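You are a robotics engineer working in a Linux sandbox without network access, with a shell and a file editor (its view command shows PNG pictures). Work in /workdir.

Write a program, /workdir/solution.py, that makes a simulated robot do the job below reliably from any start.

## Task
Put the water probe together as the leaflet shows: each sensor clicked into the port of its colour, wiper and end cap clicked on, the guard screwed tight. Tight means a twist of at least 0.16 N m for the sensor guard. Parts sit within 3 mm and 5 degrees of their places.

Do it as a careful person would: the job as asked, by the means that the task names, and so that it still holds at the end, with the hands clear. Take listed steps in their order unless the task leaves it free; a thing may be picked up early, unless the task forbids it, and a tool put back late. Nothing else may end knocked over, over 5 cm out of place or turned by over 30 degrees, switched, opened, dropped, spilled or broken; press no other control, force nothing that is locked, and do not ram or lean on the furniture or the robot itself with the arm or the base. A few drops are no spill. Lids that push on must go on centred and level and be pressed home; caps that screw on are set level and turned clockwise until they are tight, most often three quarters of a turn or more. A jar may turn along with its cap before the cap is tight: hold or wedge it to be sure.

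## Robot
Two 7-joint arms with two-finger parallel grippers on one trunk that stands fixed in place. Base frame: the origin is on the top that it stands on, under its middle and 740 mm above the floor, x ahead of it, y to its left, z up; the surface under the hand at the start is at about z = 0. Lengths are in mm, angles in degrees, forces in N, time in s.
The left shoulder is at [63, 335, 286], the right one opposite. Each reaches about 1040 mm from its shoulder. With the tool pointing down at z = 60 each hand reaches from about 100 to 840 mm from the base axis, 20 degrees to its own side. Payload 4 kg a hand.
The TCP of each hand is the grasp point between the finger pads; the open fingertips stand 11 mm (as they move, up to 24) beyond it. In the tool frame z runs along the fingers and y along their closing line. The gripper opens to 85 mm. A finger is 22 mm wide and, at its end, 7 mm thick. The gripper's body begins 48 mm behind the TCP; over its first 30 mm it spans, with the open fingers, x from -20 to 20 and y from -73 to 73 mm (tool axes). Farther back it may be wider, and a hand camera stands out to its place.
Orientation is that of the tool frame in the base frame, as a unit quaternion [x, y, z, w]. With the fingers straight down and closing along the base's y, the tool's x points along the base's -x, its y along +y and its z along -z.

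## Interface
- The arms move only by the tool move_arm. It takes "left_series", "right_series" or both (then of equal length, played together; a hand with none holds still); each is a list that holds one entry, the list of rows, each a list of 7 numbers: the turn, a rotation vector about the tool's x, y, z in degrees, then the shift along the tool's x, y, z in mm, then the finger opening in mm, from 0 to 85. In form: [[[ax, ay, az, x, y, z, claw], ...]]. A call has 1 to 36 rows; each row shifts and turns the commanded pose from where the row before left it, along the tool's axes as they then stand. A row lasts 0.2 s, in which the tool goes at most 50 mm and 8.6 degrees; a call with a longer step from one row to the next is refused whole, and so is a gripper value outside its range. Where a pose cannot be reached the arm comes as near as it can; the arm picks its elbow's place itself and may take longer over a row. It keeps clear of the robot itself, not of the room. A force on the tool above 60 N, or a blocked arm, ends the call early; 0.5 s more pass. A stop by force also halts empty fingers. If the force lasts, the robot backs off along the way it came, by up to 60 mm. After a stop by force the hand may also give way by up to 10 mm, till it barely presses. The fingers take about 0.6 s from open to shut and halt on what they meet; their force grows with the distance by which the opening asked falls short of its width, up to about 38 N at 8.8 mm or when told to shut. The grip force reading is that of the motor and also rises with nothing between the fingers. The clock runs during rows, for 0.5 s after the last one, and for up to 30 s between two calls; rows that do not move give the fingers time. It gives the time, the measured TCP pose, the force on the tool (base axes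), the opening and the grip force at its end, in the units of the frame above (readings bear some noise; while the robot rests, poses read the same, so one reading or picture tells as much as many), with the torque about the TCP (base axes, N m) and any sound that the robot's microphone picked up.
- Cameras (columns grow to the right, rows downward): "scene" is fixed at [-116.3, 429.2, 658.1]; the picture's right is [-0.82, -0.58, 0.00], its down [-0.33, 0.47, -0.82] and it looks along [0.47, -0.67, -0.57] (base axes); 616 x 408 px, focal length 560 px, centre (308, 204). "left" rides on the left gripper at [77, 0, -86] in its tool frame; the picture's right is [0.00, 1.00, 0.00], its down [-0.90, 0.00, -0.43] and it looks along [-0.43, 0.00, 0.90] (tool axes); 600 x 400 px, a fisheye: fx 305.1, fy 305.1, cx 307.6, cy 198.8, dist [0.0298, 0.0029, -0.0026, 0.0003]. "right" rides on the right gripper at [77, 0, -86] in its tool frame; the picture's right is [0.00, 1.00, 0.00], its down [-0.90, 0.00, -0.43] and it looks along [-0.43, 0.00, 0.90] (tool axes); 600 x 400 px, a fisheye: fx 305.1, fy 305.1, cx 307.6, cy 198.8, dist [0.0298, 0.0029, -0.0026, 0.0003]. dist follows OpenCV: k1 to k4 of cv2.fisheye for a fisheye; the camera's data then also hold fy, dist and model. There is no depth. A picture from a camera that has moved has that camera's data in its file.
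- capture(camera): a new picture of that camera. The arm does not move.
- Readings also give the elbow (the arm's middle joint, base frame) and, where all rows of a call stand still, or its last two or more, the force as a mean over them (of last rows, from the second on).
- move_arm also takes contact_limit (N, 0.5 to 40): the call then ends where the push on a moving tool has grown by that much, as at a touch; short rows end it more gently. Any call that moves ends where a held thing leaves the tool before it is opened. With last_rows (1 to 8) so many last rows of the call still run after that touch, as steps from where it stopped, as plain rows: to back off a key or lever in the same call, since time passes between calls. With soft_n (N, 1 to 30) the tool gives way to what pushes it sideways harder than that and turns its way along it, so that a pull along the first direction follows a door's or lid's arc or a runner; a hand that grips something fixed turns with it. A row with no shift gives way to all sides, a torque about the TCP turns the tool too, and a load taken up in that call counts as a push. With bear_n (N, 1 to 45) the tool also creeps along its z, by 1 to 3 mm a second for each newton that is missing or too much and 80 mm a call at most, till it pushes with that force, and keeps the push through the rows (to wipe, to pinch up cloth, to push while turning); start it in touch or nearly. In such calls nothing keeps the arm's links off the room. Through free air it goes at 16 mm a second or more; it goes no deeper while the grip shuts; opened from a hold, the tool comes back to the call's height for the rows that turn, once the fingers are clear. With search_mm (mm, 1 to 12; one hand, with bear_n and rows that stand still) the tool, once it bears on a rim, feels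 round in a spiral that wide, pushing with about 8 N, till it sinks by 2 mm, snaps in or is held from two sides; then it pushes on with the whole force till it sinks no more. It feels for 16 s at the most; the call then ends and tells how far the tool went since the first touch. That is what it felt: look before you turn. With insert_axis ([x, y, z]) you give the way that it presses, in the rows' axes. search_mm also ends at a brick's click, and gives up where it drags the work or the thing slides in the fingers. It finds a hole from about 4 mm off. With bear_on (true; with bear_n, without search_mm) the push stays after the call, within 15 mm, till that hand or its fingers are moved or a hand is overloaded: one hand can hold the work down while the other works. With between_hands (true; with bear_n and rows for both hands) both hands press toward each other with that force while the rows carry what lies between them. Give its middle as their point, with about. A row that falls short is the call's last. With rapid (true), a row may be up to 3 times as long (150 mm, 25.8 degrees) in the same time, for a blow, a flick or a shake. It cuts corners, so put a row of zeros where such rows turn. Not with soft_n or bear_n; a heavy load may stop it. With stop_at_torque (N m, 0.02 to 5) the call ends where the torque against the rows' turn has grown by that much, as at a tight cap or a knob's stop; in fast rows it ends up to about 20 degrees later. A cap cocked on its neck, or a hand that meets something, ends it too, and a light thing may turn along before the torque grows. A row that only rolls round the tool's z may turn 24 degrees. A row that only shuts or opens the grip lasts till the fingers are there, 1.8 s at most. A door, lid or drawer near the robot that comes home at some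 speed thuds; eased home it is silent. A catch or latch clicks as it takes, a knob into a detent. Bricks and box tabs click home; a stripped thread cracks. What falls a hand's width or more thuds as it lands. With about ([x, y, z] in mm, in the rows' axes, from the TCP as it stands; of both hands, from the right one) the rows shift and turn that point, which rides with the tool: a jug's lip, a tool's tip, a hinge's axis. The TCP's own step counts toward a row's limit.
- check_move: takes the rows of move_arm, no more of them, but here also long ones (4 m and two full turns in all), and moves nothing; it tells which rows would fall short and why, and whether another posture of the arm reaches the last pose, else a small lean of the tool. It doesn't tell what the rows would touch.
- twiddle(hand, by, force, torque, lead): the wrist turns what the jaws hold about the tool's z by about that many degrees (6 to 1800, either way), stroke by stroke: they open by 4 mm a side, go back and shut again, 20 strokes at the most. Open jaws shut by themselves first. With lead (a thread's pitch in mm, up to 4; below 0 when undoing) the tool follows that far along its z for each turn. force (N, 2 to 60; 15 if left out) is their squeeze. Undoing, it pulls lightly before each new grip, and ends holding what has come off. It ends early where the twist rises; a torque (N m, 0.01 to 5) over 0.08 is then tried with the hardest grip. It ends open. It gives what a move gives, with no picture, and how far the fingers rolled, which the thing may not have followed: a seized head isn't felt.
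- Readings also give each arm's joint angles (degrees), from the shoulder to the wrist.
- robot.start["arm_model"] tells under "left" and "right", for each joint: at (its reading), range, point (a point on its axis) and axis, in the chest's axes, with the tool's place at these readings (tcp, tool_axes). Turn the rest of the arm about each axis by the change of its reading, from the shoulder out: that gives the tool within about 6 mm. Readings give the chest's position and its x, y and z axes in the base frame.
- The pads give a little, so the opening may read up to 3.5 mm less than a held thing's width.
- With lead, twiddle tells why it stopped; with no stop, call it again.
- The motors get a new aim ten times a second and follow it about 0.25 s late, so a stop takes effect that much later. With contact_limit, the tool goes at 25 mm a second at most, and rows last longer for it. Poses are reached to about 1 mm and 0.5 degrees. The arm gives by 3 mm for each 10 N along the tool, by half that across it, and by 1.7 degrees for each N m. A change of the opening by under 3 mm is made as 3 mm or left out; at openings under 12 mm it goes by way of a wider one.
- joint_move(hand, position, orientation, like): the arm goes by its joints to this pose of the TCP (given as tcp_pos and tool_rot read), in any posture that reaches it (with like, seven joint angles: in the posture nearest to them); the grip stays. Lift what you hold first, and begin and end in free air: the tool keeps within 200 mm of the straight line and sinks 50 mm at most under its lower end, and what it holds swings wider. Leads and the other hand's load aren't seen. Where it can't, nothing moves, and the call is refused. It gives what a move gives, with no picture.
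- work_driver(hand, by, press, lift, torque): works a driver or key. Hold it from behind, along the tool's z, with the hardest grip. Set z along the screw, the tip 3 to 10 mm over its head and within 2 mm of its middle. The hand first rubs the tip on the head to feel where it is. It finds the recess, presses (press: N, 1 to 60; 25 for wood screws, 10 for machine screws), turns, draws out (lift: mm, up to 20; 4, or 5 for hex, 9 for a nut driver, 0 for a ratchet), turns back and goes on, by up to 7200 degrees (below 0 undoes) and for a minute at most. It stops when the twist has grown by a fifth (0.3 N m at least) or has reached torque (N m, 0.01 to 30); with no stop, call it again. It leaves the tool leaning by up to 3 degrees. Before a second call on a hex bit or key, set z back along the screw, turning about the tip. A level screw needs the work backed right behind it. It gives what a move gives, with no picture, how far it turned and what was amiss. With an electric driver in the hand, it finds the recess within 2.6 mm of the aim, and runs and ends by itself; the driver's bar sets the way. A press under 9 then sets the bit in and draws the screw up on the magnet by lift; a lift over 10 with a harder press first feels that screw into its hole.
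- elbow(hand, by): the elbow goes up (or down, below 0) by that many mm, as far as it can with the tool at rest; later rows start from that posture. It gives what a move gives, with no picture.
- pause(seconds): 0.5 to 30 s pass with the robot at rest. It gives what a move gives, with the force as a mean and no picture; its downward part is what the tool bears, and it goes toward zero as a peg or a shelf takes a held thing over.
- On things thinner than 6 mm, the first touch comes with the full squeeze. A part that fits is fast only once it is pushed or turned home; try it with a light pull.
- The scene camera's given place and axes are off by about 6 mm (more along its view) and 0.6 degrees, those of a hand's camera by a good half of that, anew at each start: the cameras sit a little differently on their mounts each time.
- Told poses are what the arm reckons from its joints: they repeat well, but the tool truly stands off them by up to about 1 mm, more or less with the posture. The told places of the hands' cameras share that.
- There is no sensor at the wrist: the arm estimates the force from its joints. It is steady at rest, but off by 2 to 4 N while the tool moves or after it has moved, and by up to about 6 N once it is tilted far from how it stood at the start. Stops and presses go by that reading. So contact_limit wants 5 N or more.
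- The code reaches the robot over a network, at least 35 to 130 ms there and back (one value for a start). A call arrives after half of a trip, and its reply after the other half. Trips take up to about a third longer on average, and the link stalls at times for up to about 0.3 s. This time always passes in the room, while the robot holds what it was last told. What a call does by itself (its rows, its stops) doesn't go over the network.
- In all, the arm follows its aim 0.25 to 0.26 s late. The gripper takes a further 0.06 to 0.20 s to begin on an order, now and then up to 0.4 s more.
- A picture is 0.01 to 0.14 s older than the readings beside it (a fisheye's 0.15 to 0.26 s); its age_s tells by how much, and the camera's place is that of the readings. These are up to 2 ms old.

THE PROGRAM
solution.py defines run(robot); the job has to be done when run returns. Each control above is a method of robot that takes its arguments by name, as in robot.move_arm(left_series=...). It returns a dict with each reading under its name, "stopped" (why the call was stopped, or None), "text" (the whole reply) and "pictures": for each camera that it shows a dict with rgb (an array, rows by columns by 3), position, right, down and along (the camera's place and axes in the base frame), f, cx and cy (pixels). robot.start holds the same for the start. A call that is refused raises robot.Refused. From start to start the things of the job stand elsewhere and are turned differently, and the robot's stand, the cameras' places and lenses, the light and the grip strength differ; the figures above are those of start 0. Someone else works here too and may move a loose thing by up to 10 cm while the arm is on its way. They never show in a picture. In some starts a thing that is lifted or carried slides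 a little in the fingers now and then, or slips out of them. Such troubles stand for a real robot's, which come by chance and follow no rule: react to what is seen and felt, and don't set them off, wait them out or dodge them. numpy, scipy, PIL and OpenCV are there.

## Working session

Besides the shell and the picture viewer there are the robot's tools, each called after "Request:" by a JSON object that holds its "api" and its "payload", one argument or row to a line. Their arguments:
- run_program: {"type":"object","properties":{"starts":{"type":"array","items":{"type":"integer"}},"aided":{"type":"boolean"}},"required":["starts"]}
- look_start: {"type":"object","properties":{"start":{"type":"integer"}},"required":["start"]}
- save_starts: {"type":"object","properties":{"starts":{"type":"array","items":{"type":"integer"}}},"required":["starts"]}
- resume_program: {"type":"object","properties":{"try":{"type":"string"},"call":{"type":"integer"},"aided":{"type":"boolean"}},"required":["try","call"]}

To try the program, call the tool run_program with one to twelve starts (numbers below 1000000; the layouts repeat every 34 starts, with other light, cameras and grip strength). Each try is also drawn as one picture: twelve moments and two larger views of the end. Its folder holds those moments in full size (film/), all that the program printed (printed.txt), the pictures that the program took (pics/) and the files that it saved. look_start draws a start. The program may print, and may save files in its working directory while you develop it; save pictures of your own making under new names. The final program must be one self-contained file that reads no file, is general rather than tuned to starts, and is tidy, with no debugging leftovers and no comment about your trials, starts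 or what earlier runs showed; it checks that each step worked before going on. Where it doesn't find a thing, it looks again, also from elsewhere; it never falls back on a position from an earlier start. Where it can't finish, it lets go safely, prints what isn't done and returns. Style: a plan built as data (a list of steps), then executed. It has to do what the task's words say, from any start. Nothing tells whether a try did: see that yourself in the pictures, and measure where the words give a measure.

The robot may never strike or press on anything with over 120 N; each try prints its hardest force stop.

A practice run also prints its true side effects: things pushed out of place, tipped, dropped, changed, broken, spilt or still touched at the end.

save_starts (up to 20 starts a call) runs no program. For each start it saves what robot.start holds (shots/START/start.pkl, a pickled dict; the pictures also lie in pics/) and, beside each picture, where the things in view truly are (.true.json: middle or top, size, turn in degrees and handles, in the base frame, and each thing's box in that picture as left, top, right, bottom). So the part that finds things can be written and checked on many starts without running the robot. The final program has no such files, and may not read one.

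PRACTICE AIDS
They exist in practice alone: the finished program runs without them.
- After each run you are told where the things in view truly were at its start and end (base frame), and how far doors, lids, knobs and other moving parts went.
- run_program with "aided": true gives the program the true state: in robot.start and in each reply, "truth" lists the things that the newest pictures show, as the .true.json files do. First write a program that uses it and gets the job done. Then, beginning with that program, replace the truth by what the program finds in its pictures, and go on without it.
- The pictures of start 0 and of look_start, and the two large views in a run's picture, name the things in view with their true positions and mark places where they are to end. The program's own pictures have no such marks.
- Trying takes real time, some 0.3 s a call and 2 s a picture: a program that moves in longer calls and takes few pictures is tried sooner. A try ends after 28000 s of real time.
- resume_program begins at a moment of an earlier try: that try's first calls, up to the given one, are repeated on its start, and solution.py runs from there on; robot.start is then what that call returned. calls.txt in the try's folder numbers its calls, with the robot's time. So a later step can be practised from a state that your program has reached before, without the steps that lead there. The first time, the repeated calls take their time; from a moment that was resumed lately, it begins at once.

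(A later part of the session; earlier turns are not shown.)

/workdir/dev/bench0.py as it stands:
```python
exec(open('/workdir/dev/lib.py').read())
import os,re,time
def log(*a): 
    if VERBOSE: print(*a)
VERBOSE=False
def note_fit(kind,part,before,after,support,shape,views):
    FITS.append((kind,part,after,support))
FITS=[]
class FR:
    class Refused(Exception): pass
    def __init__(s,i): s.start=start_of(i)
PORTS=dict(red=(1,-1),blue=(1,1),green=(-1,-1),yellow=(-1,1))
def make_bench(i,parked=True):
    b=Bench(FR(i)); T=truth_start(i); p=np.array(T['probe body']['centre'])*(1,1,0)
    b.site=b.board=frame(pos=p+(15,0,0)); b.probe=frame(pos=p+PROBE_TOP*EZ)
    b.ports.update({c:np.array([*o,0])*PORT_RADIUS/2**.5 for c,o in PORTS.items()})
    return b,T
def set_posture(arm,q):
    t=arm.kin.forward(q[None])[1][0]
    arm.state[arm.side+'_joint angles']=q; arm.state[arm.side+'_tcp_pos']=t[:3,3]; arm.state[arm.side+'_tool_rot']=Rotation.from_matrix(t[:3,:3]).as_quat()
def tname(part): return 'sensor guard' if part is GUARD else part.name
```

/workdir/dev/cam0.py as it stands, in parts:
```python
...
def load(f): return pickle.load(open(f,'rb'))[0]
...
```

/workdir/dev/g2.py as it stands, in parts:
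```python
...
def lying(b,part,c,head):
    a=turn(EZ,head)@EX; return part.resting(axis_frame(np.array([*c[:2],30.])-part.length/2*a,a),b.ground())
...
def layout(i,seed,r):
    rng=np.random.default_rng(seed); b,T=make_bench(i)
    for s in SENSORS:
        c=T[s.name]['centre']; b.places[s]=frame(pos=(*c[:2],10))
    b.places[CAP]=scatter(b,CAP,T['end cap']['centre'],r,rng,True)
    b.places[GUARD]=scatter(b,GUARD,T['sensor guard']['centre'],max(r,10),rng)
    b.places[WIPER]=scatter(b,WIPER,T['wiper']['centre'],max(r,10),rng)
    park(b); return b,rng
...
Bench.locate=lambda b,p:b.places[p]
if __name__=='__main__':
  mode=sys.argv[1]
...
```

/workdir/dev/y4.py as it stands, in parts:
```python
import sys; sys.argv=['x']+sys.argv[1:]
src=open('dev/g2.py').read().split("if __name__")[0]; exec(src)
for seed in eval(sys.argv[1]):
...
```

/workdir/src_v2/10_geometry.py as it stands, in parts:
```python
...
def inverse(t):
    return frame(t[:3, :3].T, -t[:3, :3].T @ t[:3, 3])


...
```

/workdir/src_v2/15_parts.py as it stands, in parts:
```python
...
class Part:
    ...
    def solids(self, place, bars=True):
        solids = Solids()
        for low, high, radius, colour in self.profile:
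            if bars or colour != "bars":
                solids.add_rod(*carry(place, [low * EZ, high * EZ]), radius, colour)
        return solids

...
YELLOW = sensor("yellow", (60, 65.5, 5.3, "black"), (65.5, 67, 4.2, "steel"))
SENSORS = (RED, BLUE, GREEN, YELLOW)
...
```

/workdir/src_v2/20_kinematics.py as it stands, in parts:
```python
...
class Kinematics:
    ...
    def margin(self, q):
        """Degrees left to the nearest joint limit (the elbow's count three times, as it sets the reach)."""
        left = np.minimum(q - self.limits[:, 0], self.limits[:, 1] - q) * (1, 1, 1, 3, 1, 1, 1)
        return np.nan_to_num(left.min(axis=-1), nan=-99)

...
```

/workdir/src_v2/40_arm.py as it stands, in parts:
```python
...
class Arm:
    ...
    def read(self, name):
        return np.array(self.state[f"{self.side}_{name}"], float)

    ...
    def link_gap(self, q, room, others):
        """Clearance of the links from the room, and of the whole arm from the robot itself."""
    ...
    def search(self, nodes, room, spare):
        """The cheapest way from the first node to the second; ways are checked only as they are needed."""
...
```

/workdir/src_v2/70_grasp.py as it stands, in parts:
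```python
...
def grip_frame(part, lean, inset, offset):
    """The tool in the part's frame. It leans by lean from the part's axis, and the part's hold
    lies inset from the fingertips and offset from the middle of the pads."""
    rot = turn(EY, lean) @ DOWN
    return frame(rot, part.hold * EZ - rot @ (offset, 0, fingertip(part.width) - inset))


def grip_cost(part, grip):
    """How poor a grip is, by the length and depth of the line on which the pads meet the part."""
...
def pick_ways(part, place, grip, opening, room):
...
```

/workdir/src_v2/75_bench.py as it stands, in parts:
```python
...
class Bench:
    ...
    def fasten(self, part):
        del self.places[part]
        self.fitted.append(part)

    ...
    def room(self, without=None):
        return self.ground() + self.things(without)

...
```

View /workdir/runs/041_start50/film.png

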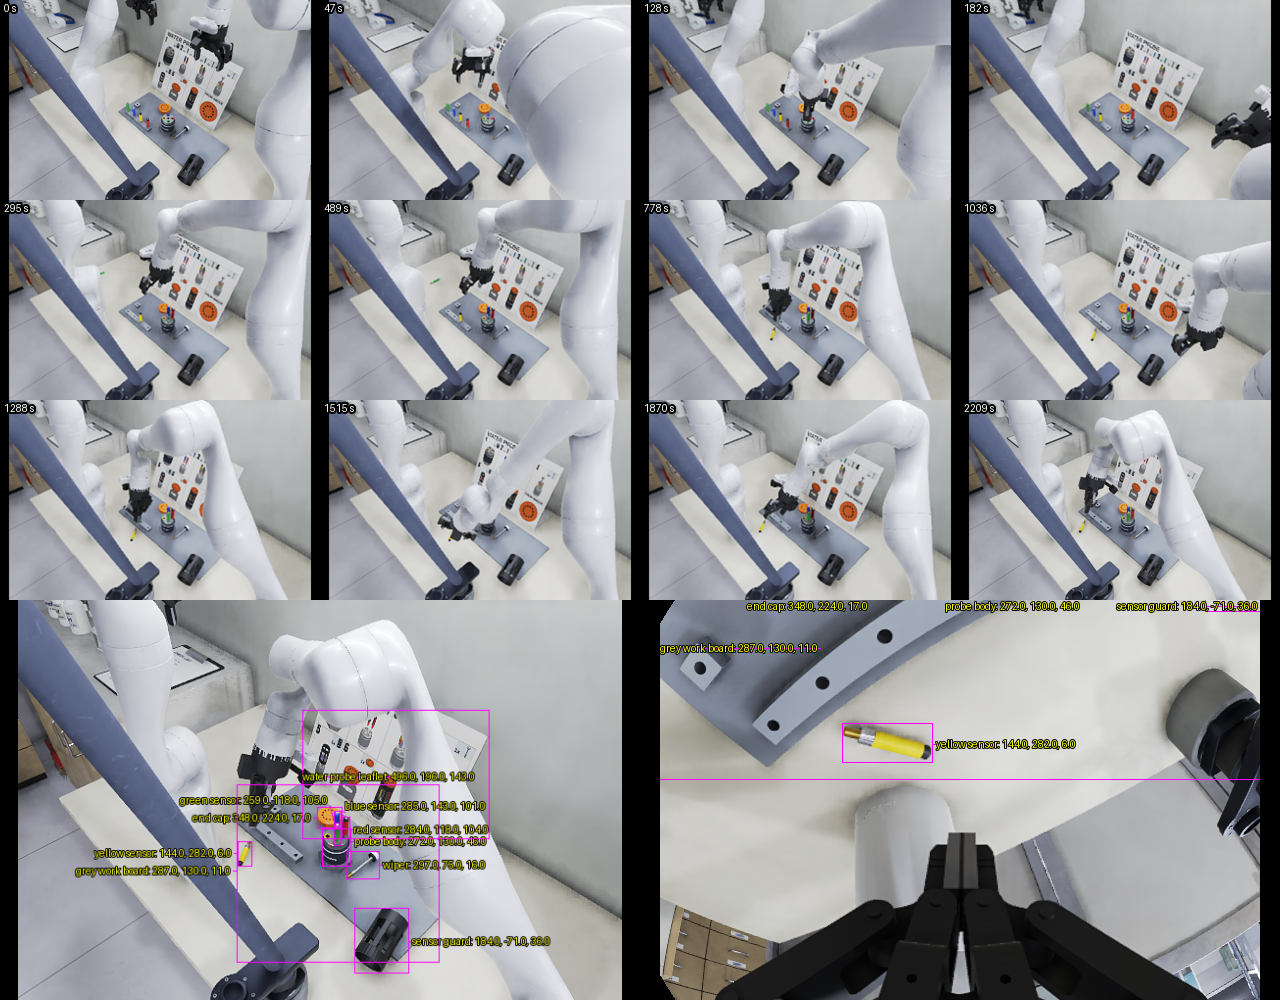

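```bash
cd /workdir && export OMP_NUM_THREADS=1 && grep -n "rest yellow" runs/041_start50/log.txt | sed -n 12,30p | cut -c1-200; grep -n "rest yellow" runs/041_start51/log.txt | sed -n 9,22p | cut -c1-200; cat > dev/z1.py <<'E'
src=open('dev/g2.py').read().split("if __name__")[0]; exec(src)
def case(i,c,head,part=YELLOW):
    b,rng=layout(i,1,5)
    for s in SENSORS:
        if s!=part: b.holes.append(b.places[s]); b.fasten(s)
    b.places[part]=lying(b,part,c,head); return b
def why(b,part):
    place=b.places[part]; room=b.room(part)
    for hold in part.holds:
      p=replace(part,holds=(hold,))
      for lean in (30,50,70,90,-90,-70,-50,-30):
        grip=grip_frame(p,lean,4,0)
        ways,costs=pick_ways(p,place,grip,p.width+8,room)
        ok=np.isfinite(costs)
        s=f'hold {hold} lean {lean} gripcost {grip_cost(p,grip):.0f} ways {ok.sum()}'
        for arm in b.arms:
            n=0;best=-99
            for w in np.array(ways)[ok]:
                q=np.array([arm.kin.inverse(t,arm.TWISTS) for t in (w[0],w[-1])])
                u=arm.kin.margin(q).min(axis=0)>5
                if u.any():
                    n+=1; g=arm.link_gap(q[:,u].reshape(-1,7),room,arm.other.solids(arm.other.rest)).reshape(2,-1).min(0).max(); best=max(best,g)
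            s+=f' | {arm.side} ik {n} gap {best:.0f}'
        print(s)
if __name__=='__main__':
    for i,c,h in ((16,(151,220),37),(16,(151,220),217),(17,(160,336),-107),(17,(160,336),73)):
        b=case(i,c,h); print(i,c,h,b.probe[:3,3]); why(b,YELLOW)
E
python dev/z1.py
```

```text
516:>> fit163 rest yellow sensor s=0.50 c[212.2 234.6  43.5] tilt 0.0 head 52.0 foot moved [1.1 0.2 0. ] err [ 0.2 -0.4 -0.5] T0/-90 v[78, 79]
526:>> fit165 rest yellow sensor s=0.59 c[211.8 235.8  43.5] tilt 0.0 head 76.2 foot moved [-0.4  1.1  0. ] err [-0.2  0.8 -0.5] T0/-90 v[81]
529:>> fit166 rest yellow sensor s=0.55 c[212.2 234.9  43.5] tilt 0.0 head -100.5 foot moved [ 0.5 -0.8 -0. ] err [ 0.2 -0.1 -0.5] T0/-90 v[82]
580:>> fit191 rest yellow sensor s=0.22 c[154.3 221.7  21.5] tilt 0.1 head 167.5 foot moved [ -8.4 -10.1  -0. ] err [ 2.3  2.7 15.5] T90/127 v[86, 85, 83, 84]
581:>> fit192 rest yellow sensor s=0.36 c[151.5 217.2   6. ] tilt 90.5 head -141.9 foot moved [-0.2 -0.8  0.3] err [-0.5 -1.8 -0. ] T90/127 v[86, 85, 83, 84]
582:>> fit193 rest yellow sensor s=0.36 c[151.4 217.1   5.9] tilt 90.0 head -141.9 foot moved [-0.1 -0.1  0. ] err [-0.6 -1.9 -0.1] T90/127 v[86, 85, 83, 84]
583:>> fit194 rest yellow sensor s=0.19 c[349.6 226.8  12.9] tilt 91.6 head 60.9 foot moved [-0.6  3.8 -0. ] err [197.6   7.8   6.9] T90/127 v[86, 85, 83, 84]
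584:>> fit195 rest yellow sensor s=0.18 c[348.9 227.7  13.9] tilt 90.1 head 60.2 foot moved [-1.   1.1 -0. ] err [196.9   8.7   7.9] T90/127 v[86, 85, 83, 84]
585:>> fit196 rest yellow sensor s=0.24 c[354.4 213.9  13.1] tilt 91.2 head -9.5 foot moved [-0.6  1.5 -0.1] err [202.4  -5.1   7.1] T90/127 v[86, 85, 83, 84]
586:>> fit197 rest yellow sensor s=0.24 c[354.2 214.2  14. ] tilt 90.2 head -11.9 foot moved [0.  1.6 0. ] err [202.2  -4.8   8. ] T90/127 v[86, 85, 83, 84]
587:>> fit198 rest yellow sensor s=0.00 c[351.4 210.8  13.9] tilt 90.0 head -45.0 foot moved [0. 0. 0.] err [199.4  -8.2   7.9] T90/127 v[86, 85, 83, 84]
588:>> fit199 rest yellow sensor s=0.03 c[351.9 210.4  13.9] tilt 90.0 head -45.0 foot moved [ 0.5 -0.4  0. ] err [199.9  -8.6   7.9] T90/127 v[86, 85, 83, 84]
594:>> fit200 rest yellow sensor s=0.56 c[151.6 219.3   7.7] tilt 89.7 head -142.7 foot moved [0.5 1.9 1.6] err [-0.4  0.3  1.7] T90/127 v[88, 89]
595:>> fit201 rest yellow sensor s=0.50 c[151.6 219.3   6.2] tilt 89.7 head -142.7 foot moved [-0.1 -0.   0.1] err [-0.4  0.3  0.2] T90/127 v[88, 89]
615:>> fit202 rest yellow sensor s=0.57 c[150.8 219.4   6.4] tilt 90.5 head -142.9 foot moved [-0.7  0.   0.8] err [-0.2 -0.6  0.4] T90/127 v[90, 91]
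616:>> fit203 rest yellow sensor s=0.57 c[150.8 219.5   5.9] tilt 90.0 head -142.7 foot moved [-0.1  0.2  0. ] err [-0.2 -0.5 -0.1] T90/127 v[90, 91]
636:>> fit204 rest yellow sensor s=0.51 c[148.5 221.7   7.5] tilt 90.0 head -143.2 foot moved [-2.1  2.   1.6] err [-0.5  0.7  1.5] T90/127 v[92, 93]
637:>> fit205 rest yellow sensor s=0.47 c[148.4 221.8   6.1] tilt 90.0 head -143.1 foot moved [-0.1  0.1  0.1] err [-0.6  0.8  0.1] T90/127 v[92, 93]
658:>> fit206 rest yellow sensor s=0.57 c[152.6 214.9   6.4] tilt 90.6 head -145.0 foot moved [ 4.9 -7.8  0.8] err [-0.4 -0.1  0.4] T90/-55 v[94, 95]
316:>> fit84 rest yellow sensor s=0.12 c[151.2 304.9   6. ] tilt 90.3 head -112.1 foot moved [-0.1  0.   0. ] err [ -8.8 -31.1   0. ] T90/-17 v[46, 43, 45, 44]
317:>> fit85 rest yellow sensor s=0.16 c[287.7 387.5  13.1] tilt 89.8 head 26.4 foot moved [ 1.5 -1.9 -0.9] err [127.7  51.5   7.1] T90/-17 v[46, 45, 43, 44]
318:>> fit86 rest yellow sensor s=0.18 c[287.1 387.8  13.9] tilt 89.7 head 27.0 foot moved [-0.5  0.  -0.1] err [127.1  51.8   7.9] T90/-17 v[46, 45, 43, 44]
319:>> fit87 rest yellow sensor s=0.17 c[235.2 380.3  13.9] tilt 89.3 head 171.2 foot moved [-2.3 -0.4 -0.4] err [75.2 44.3  7.9] T90/-17 v[46, 45, 43, 44]
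320:>> fit88 rest yellow sensor s=0.19 c[235.  379.4  14. ] tilt 89.8 head 172.3 foot moved [-0.2 -0.3 -0. ] err [75.  43.4  8. ] T90/-17 v[46, 45, 43, 44]
333:>> fit89 rest yellow sensor s=0.55 c[161.  336.6   6.3] tilt 89.8 head 72.3 foot moved [ 1.3 -0.3  0.3] err [1.  0.6 0.3] T90/-17 v[48, 49]
334:>> fit90 rest yellow sensor s=0.55 c[160.9 336.6   6. ] tilt 89.8 head 72.3 foot moved [-0.1 -0.   0. ] err [ 0.9  0.6 -0. ] T90/-17 v[48, 49]
364:>> fit91 rest yellow sensor s=0.34 c[168.9 344.    6.6] tilt 89.8 head 87.9 foot moved [16.9  5.8  0.6] err [0.9 1.  0.6] T90/2 v[50, 51]
365:>> fit92 rest yellow sensor s=0.53 c[169.2 343.8   6. ] tilt 89.7 head 92.2 foot moved [ 2.8 -0.1  0. ] err [1.2 0.8 0. ] T90/2 v[50, 51]
388:>> fit93 rest yellow sensor s=0.54 c[168.3 343.3   6.3] tilt 89.8 head 92.5 foot moved [-0.7 -0.5  0.3] err [0.3 0.3 0.3] T90/3 v[52, 53]
389:>> fit94 rest yellow sensor s=0.54 c[168.2 343.2   6. ] tilt 89.8 head 92.5 foot moved [-0.1 -0.   0. ] err [ 0.2  0.2 -0. ] T90/3 v[52, 53]
413:>> fit95 rest yellow sensor s=0.55 c[168.8 343.5   5.4] tilt 89.6 head 93.5 foot moved [ 1.2  0.3 -0.7] err [ 0.8  0.5 -0.6] T90/4 v[54, 55]
414:>> fit96 rest yellow sensor s=0.54 c[169.  343.6   5.9] tilt 90.1 head 93.6 foot moved [ 0.3  0.  -0. ] err [ 1.   0.6 -0.1] T90/4 v[54, 55]
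438:>> fit97 rest yellow sensor s=0.55 c[170.1 345.4   5.6] tilt 89.5 head 97.9 foot moved [ 3.5  2.  -0.7] err [ 0.1  0.4 -0.4] T90/8 v[56, 57]
16 (151, 220) 37 [272.  130.   83.2]
hold 50 lean 30 gripcost 5 ways 0 | left ik 0 gap -99 | right ik 0 gap -99
hold 50 lean 50 gripcost 3 ways 0 | left ik 0 gap -99 | right ik 0 gap -99
hold 50 lean 70 gripcost 4 ways 0 | left ik 0 gap -99 | right ik 0 gap -99
hold 50 lean 90 gripcost 9 ways 1 | left ik 0 gap -99 | right ik 1 gap 4
hold 50 lean -90 gripcost 9 ways 1 | left ik 0 gap -99 | right ik 1 gap 4
hold 50 lean -70 gripcost 4 ways 0 | left ik 0 gap -99 | right ik 0 gap -99
hold 50 lean -50 gripcost 3 ways 0 | left ik 0 gap -99 | right ik 0 gap -99
hold 50 lean -30 gripcost 5 ways 0 | left ik 0 gap -99 | right ik 0 gap -99
hold 36 lean 30 gripcost 0 ways 0 | left ik 0 gap -99 | right ik 0 gap -99
hold 36 lean 50 gripcost 0 ways 0 | left ik 0 gap -99 | right ik 0 gap -99
hold 36 lean 70 gripcost 4 ways 0 | left ik 0 gap -99 | right ik 0 gap -99
hold 36 lean 90 gripcost 9 ways 1 | left ik 0 gap -99 | right ik 1 gap 1
hold 36 lean -90 gripcost 9 ways 1 | left ik 0 gap -99 | right ik 1 gap 1
hold 36 lean -70 gripcost 4 ways 0 | left ik 0 gap -99 | right ik 0 gap -99
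hold 36 lean -50 gripcost 0 ways 0 | left ik 0 gap -99 | right ik 0 gap -99
hold 36 lean -30 gripcost 0 ways 0 | left ik 0 gap -99 | right ik 0 gap -99
hold 22 lean 30 gripcost 0 ways 0 | left ik 0 gap -99 | right ik 0 gap -99
hold 22 lean 50 gripcost 0 ways 0 | left ik 0 gap -99 | right ik 0 gap -99
hold 22 lean 70 gripcost 4 ways 0 | left ik 0 gap -99 | right ik 0 gap -99
hold 22 lean 90 gripcost 9 ways 1 | left ik 0 gap -99 | right ik 1 gap 1
hold 22 lean -90 gripcost 9 ways 1 | left ik 0 gap -99 | right ik 1 gap 1
hold 22 lean -70 gripcost 4 ways 0 | left ik 0 gap -99 | right ik 0 gap -99
hold 22 lean -50 gripcost 0 ways 0 | left ik 0 gap -99 | right ik 0 gap -99
hold 22 lean -30 gripcost 0 ways 0 | left ik 0 gap -99 | right ik 0 gap -99
16 (151, 220) 217 [272.  130.   83.2]
hold 50 lean 30 gripcost 5 ways 0 | left ik 0 gap -99 | right ik 0 gap -99
hold 50 lean 50 gripcost 3 ways 0 | left ik 0 gap -99 | right ik 0 gap -99
hold 50 lean 70 gripcost 4 ways 0 | left ik 0 gap -99 | right ik 0 gap -99
hold 50 lean 90 gripcost 9 ways 1 | left ik 0 gap -99 | right ik 1 gap 2
hold 50 lean -90 gripcost 9 ways 1 | left ik 0 gap -99 | right ik 1 gap 2
hold 50 lean -70 gripcost 4 ways 0 | left ik 0 gap -99 | right ik 0 gap -99
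hold 50 lean -50 gripcost 3 ways 0 | left ik 0 gap -99 | right ik 0 gap -99
hold 50 lean -30 gripcost 5 ways 0 | left ik 0 gap -99 | right ik 0 gap -99
hold 36 lean 30 gripcost 0 ways 0 | left ik 0 gap -99 | right ik 0 gap -99
hold 36 lean 50 gripcost 0 ways 0 | left ik 0 gap -99 | right ik 0 gap -99
hold 36 lean 70 gripcost 4 ways 0 | left ik 0 gap -99 | right ik 0 gap -99
hold 36 lean 90 gripcost 9 ways 1 | left ik 0 gap -99 | right ik 1 gap 1
hold 36 lean -90 gripcost 9 ways 1 | left ik 0 gap -99 | right ik 1 gap 1
hold 36 lean -70 gripcost 4 ways 0 | left ik 0 gap -99 | right ik 0 gap -99
hold 36 lean -50 gripcost 0 ways 0 | left ik 0 gap -99 | right ik 0 gap -99
hold 36 lean -30 gripcost 0 ways 0 | left ik 0 gap -99 | right ik 0 gap -99
hold 22 lean 30 gripcost 0 ways 0 | left ik 0 gap -99 | right ik 0 gap -99
hold 22 lean 50 gripcost 0 ways 0 | left ik 0 gap -99 | right ik 0 gap -99
hold 22 lean 70 gripcost 4 ways 0 | left ik 0 gap -99 | right ik 0 gap -99
hold 22 lean 90 gripcost 9 ways 1 | left ik 0 gap -99 | right ik 1 gap 3
hold 22 lean -90 gripcost 9 ways 1 | left ik 0 gap -99 | right ik 1 gap 3
hold 22 lean -70 gripcost 4 ways 0 | left ik 0 gap -99 | right ik 0 gap -99
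hold 22 lean -50 gripcost 0 ways 0 | left ik 0 gap -99 | right ik 0 gap -99
hold 22 lean -30 gripcost 0 ways 0 | left ik 0 gap -99 | right ik 0 gap -99
17 (160, 336) -107 [272.  230.   83.2]
hold 50 lean 30 gripcost 5 ways 0 | left ik 0 gap -99 | right ik 0 gap -99
hold 50 lean 50 gripcost 3 ways 0 | left ik 0 gap -99 | right ik 0 gap -99
hold 50 lean 70 gripcost 4 ways 0 | left ik 0 gap -99 | right ik 0 gap -99
hold 50 lean 90 gripcost 9 ways 1 | left ik 0 gap -99 | right ik 1 gap -45
hold 50 lean -90 gripcost 9 ways 1 | left ik 0 gap -99 | right ik 1 gap -45
hold 50 lean -70 gripcost 4 ways 0 | left ik 0 gap -99 | right ik 0 gap -99
hold 50 lean -50 gripcost 3 ways 0 | left ik 0 gap -99 | right ik 0 gap -99
hold 50 lean -30 gripcost 5 ways 0 | left ik 0 gap -99 | right ik 0 gap -99
hold 36 lean 30 gripcost 0 ways 0 | left ik 0 gap -99 | right ik 0 gap -99
hold 36 lean 50 gripcost 0 ways 0 | left ik 0 gap -99 | right ik 0 gap -99
hold 36 lean 70 gripcost 4 ways 0 | left ik 0 gap -99 | right ik 0 gap -99
hold 36 lean 90 gripcost 9 ways 1 | left ik 0 gap -99 | right ik 1 gap -39
hold 36 lean -90 gripcost 9 ways 1 | left ik 0 gap -99 | right ik 1 gap -39
hold 36 lean -70 gripcost 4 ways 0 | left ik 0 gap -99 | right ik 0 gap -99
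hold 36 lean -50 gripcost 0 ways 0 | left ik 0 gap -99 | right ik 0 gap -99
hold 36 lean -30 gripcost 0 ways 0 | left ik 0 gap -99 | right ik 0 gap -99
hold 22 lean 30 gripcost 0 ways 0 | left ik 0 gap -99 | right ik 0 gap -99
hold 22 lean 50 gripcost 0 ways 0 | left ik 0 gap -99 | right ik 0 gap -99
hold 22 lean 70 gripcost 4 ways 0 | left ik 0 gap -99 | right ik 0 gap -99
hold 22 lean 90 gripcost 9 ways 1 | left ik 0 gap -99 | right ik 1 gap -31
hold 22 lean -90 gripcost 9 ways 1 | left ik 0 gap -99 | right ik 1 gap -31
hold 22 lean -70 gripcost 4 ways 0 | left ik 0 gap -99 | right ik 0 gap -99
hold 22 lean -50 gripcost 0 ways 0 | left ik 0 gap -99 | right ik 0 gap -99
hold 22 lean -30 gripcost 0 ways 0 | left ik 0 gap -99 | right ik 0 gap -99
17 (160, 336) 73 [272.  230.   83.2]
hold 50 lean 30 gripcost 5 ways 0 | left ik 0 gap -99 | right ik 0 gap -99
hold 50 lean 50 gripcost 3 ways 0 | left ik 0 gap -99 | right ik 0 gap -99
hold 50 lean 70 gripcost 4 ways 0 | left ik 0 gap -99 | right ik 0 gap -99
hold 50 lean 90 gripcost 9 ways 1 | left ik 0 gap -99 | right ik 1 gap -28
hold 50 lean -90 gripcost 9 ways 1 | left ik 0 gap -99 | right ik 1 gap -28
hold 50 lean -70 gripcost 4 ways 0 | left ik 0 gap -99 | right ik 0 gap -99
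hold 50 lean -50 gripcost 3 ways 0 | left ik 0 gap -99 | right ik 0 gap -99
hold 50 lean -30 gripcost 5 ways 0 | left ik 0 gap -99 | right ik 0 gap -99
hold 36 lean 30 gripcost 0 ways 0 | left ik 0 gap -99 | right ik 0 gap -99
hold 36 lean 50 gripcost 0 ways 0 | left ik 0 gap -99 | right ik 0 gap -99
hold 36 lean 70 gripcost 4 ways 0 | left ik 0 gap -99 | right ik 0 gap -99
hold 36 lean 90 gripcost 9 ways 1 | left ik 0 gap -99 | right ik 1 gap -37
hold 36 lean -90 gripcost 9 ways 1 | left ik 0 gap -99 | right ik 1 gap -37
hold 36 lean -70 gripcost 4 ways 0 | left ik 0 gap -99 | right ik 0 gap -99
hold 36 lean -50 gripcost 0 ways 0 | left ik 0 gap -99 | right ik 0 gap -99
hold 36 lean -30 gripcost 0 ways 0 | left ik 0 gap -99 | right ik 0 gap -99
hold 22 lean 30 gripcost 0 ways 0 | left ik 0 gap -99 | right ik 0 gap -99
hold 22 lean 50 gripcost 0 ways 0 | left ik 0 gap -99 | right ik 0 gap -99
hold 22 lean 70 gripcost 4 ways 0 | left ik 0 gap -99 | right ik 0 gap -99
hold 22 lean 90 gripcost 9 ways 1 | left ik 0 gap -99 | right ik 1 gap -43
hold 22 lean -90 gripcost 9 ways 1 | left ik 0 gap -99 | right ik 1 gap -43
hold 22 lean -70 gripcost 4 ways 0 | left ik 0 gap -99 | right ik 0 gap -99
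hold 22 lean -50 gripcost 0 ways 0 | left ik 0 gap -99 | right ik 0 gap -99
hold 22 lean -30 gripcost 0 ways 0 | left ik 0 gap -99 | right ik 0 gap -99
```

```bash
cd /workdir && cat > dev/z2.py <<'E'
import glob,re,collections
C=collections.Counter(); n=0
for d in sorted(glob.glob('runs/0[234]*')):
    try: L=open(d+'/log.txt').read().split('\n')
    except: continue
    if int(d[5:8])<27: continue
    n+=1; part=None; out=[]
    for i,l in enumerate(L):
        m=re.match(r'>> fit\d+ rest (.*?) s=',l)
        if m: part=m.group(1)
        forced='FORCED DROP' in l
        if forced or ('left the tool' in l and l.startswith('  #')):
            p=re.search(r'p\[(.*?)\]',l); 
            nxt=[x for x in L[i:i+200] if f'rest {part}' in x and float(re.search(r's=([\d.]+)',x).group(1))>0.42]
            out.append(('F ' if forced else 'N ')+part+' at '+(p.group(1) if p else l[15:70])+' -> '+(re.search(r'c\[.*?head \S+',nxt[0]).group(0) if nxt else '?'))
            if not forced: C[part]+=1
    for o in out: print(d[5:],o)
print(n,C)
E
python dev/z2.py; python - <<'E'
import json,collections
C=collections.Counter()
for i in range(34):
    for c in ('left','right','scene'):
        try: T=json.load(open(f'/workdir/shots/{1020+i}/pics/000_{c}.true.json'))['things']
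        except Exception as e: print(e); continue
        p=[t for t in T if t['name']=='probe body']
        if p: C[tuple(p[0]['centre'][:2])]+=1; break
print(C)
E
```

```text
028_start6 N blue sensor at 273.5  78.  207.6 -> c[314.9 131.2  13.2] tilt 88.9 head -17.3
029_start29 N wiper at 244.6  -5.5 125.4 -> c[ 279.8 -103.4   17.2] tilt 82.5 head 18.9
031_start27 N end cap at 350.4  37.7  84.1 -> c[353.5  37.   17.1] tilt 0.0 head 134.9
031_start27 N end cap at 352.5  37.6  82.2 -> c[353.9  35.6  17.1] tilt 0.0 head -176.0
032_start4 N guard at   80.3 -152.6   85.2 -> c[  54.  -113.7   29. ] tilt 89.8 head 66.2
034_start18 N yellow sensor at 215.2 337.  123.9 -> c[210.5 336.   43.6] tilt 0.1 head 128.5
041_start47 F yellow sensor at yellow sensor [217.  225.3 159.3] TRUE [221.0, 224.0, 5 -> c[218.3 217.6  43.5] tilt 0.1 head -120.7
041_start48 N green sensor at 226.4 150.7 164.8 -> c[295.3 158.8  14.7] tilt 89.5 head -0.7
041_start48 F yellow sensor at yellow sensor [253.3  51.8 214.7] TRUE [-180.0, 390.0,  -> ?
041_start49 F green sensor at green sensor [225.2 -46.2 161.5] TRUE [276.0, -41.0, 14 -> c[276.  -42.   14.8] tilt 89.5 head 2.3
041_start49 F wiper at wiper [ 265.8 -160.2  242.7] TRUE [49.0, -189.0, 8.0] t -> c[  48.2 -189.     7.4] tilt 84.5 head 3.7
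041_start49 N wiper at   95.8 -186.2   73.3 -> c[  41.3 -188.6    7.5] tilt 84.6 head 2.6
041_start50 N green sensor at 221.3 323.9 116.1 -> c[287.5 675.5   5.1] tilt 90.2 head -13.0
041_start50 N green sensor at 292.9 556.9 113.  -> c[309.  563.4   5.9] tilt 89.7 head 0.8
041_start50 N yellow sensor at 243.9 204.5 189.7 -> c[151.6 219.3   7.7] tilt 89.7 head -142.7
041_start51 N yellow sensor at 236.2 325.  139.6 -> c[160.  336.9   7.8] tilt 88.8 head 72.8
041_start53 F green sensor at green sensor [255.1  17.  215. ] TRUE [164.0, -30.0, 9. -> c[163.7 -30.8  12. ] tilt 97.1 head -158.9
041_start53 F end cap at end cap [283.1  34.4 226.1] TRUE [275.0, 33.0, 172.0] t -> c[273.9  31.7 171.7] tilt 5.5 head -144.7
041_start54 N yellow sensor at 216.1 335.4 122.9 -> c[213.2 332.5  43.6] tilt 0.0 head 90.9
041_start54 N wiper at 304.9 626.4 105.3 -> c[353.5 656.4   7.8] tilt 84.3 head -169.6
041_start54 F guard at guard [278.  677.8 116.3] TRUE [302.0, 676.0, 29.0] til -> c[302.1 675.8  28.5] tilt 88.7 head 168.8
041_start55 F green sensor at green sensor [265.7 252.4 210.2] TRUE [327.0, 292.0, 14 -> c[327.3 291.9  13.9] tilt 90.0 head -111.5
041_start55 F yellow sensor at yellow sensor [241.5 280.6 197.2] TRUE [209.0, 257.0, 1 -> c[208.1 257.8  15.6] tilt 89.2 head -153.6
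66 Counter({'yellow sensor': 4, 'wiper': 3, 'green sensor': 3, 'end cap': 2, 'blue sensor': 1, 'guard': 1})
Counter({(272.0, 230.0): 11, (272.0, -170.0): 10, (272.0, 30.0): 7, (272.0, 130.0): 5, (222.0, 180.0): 1})
```

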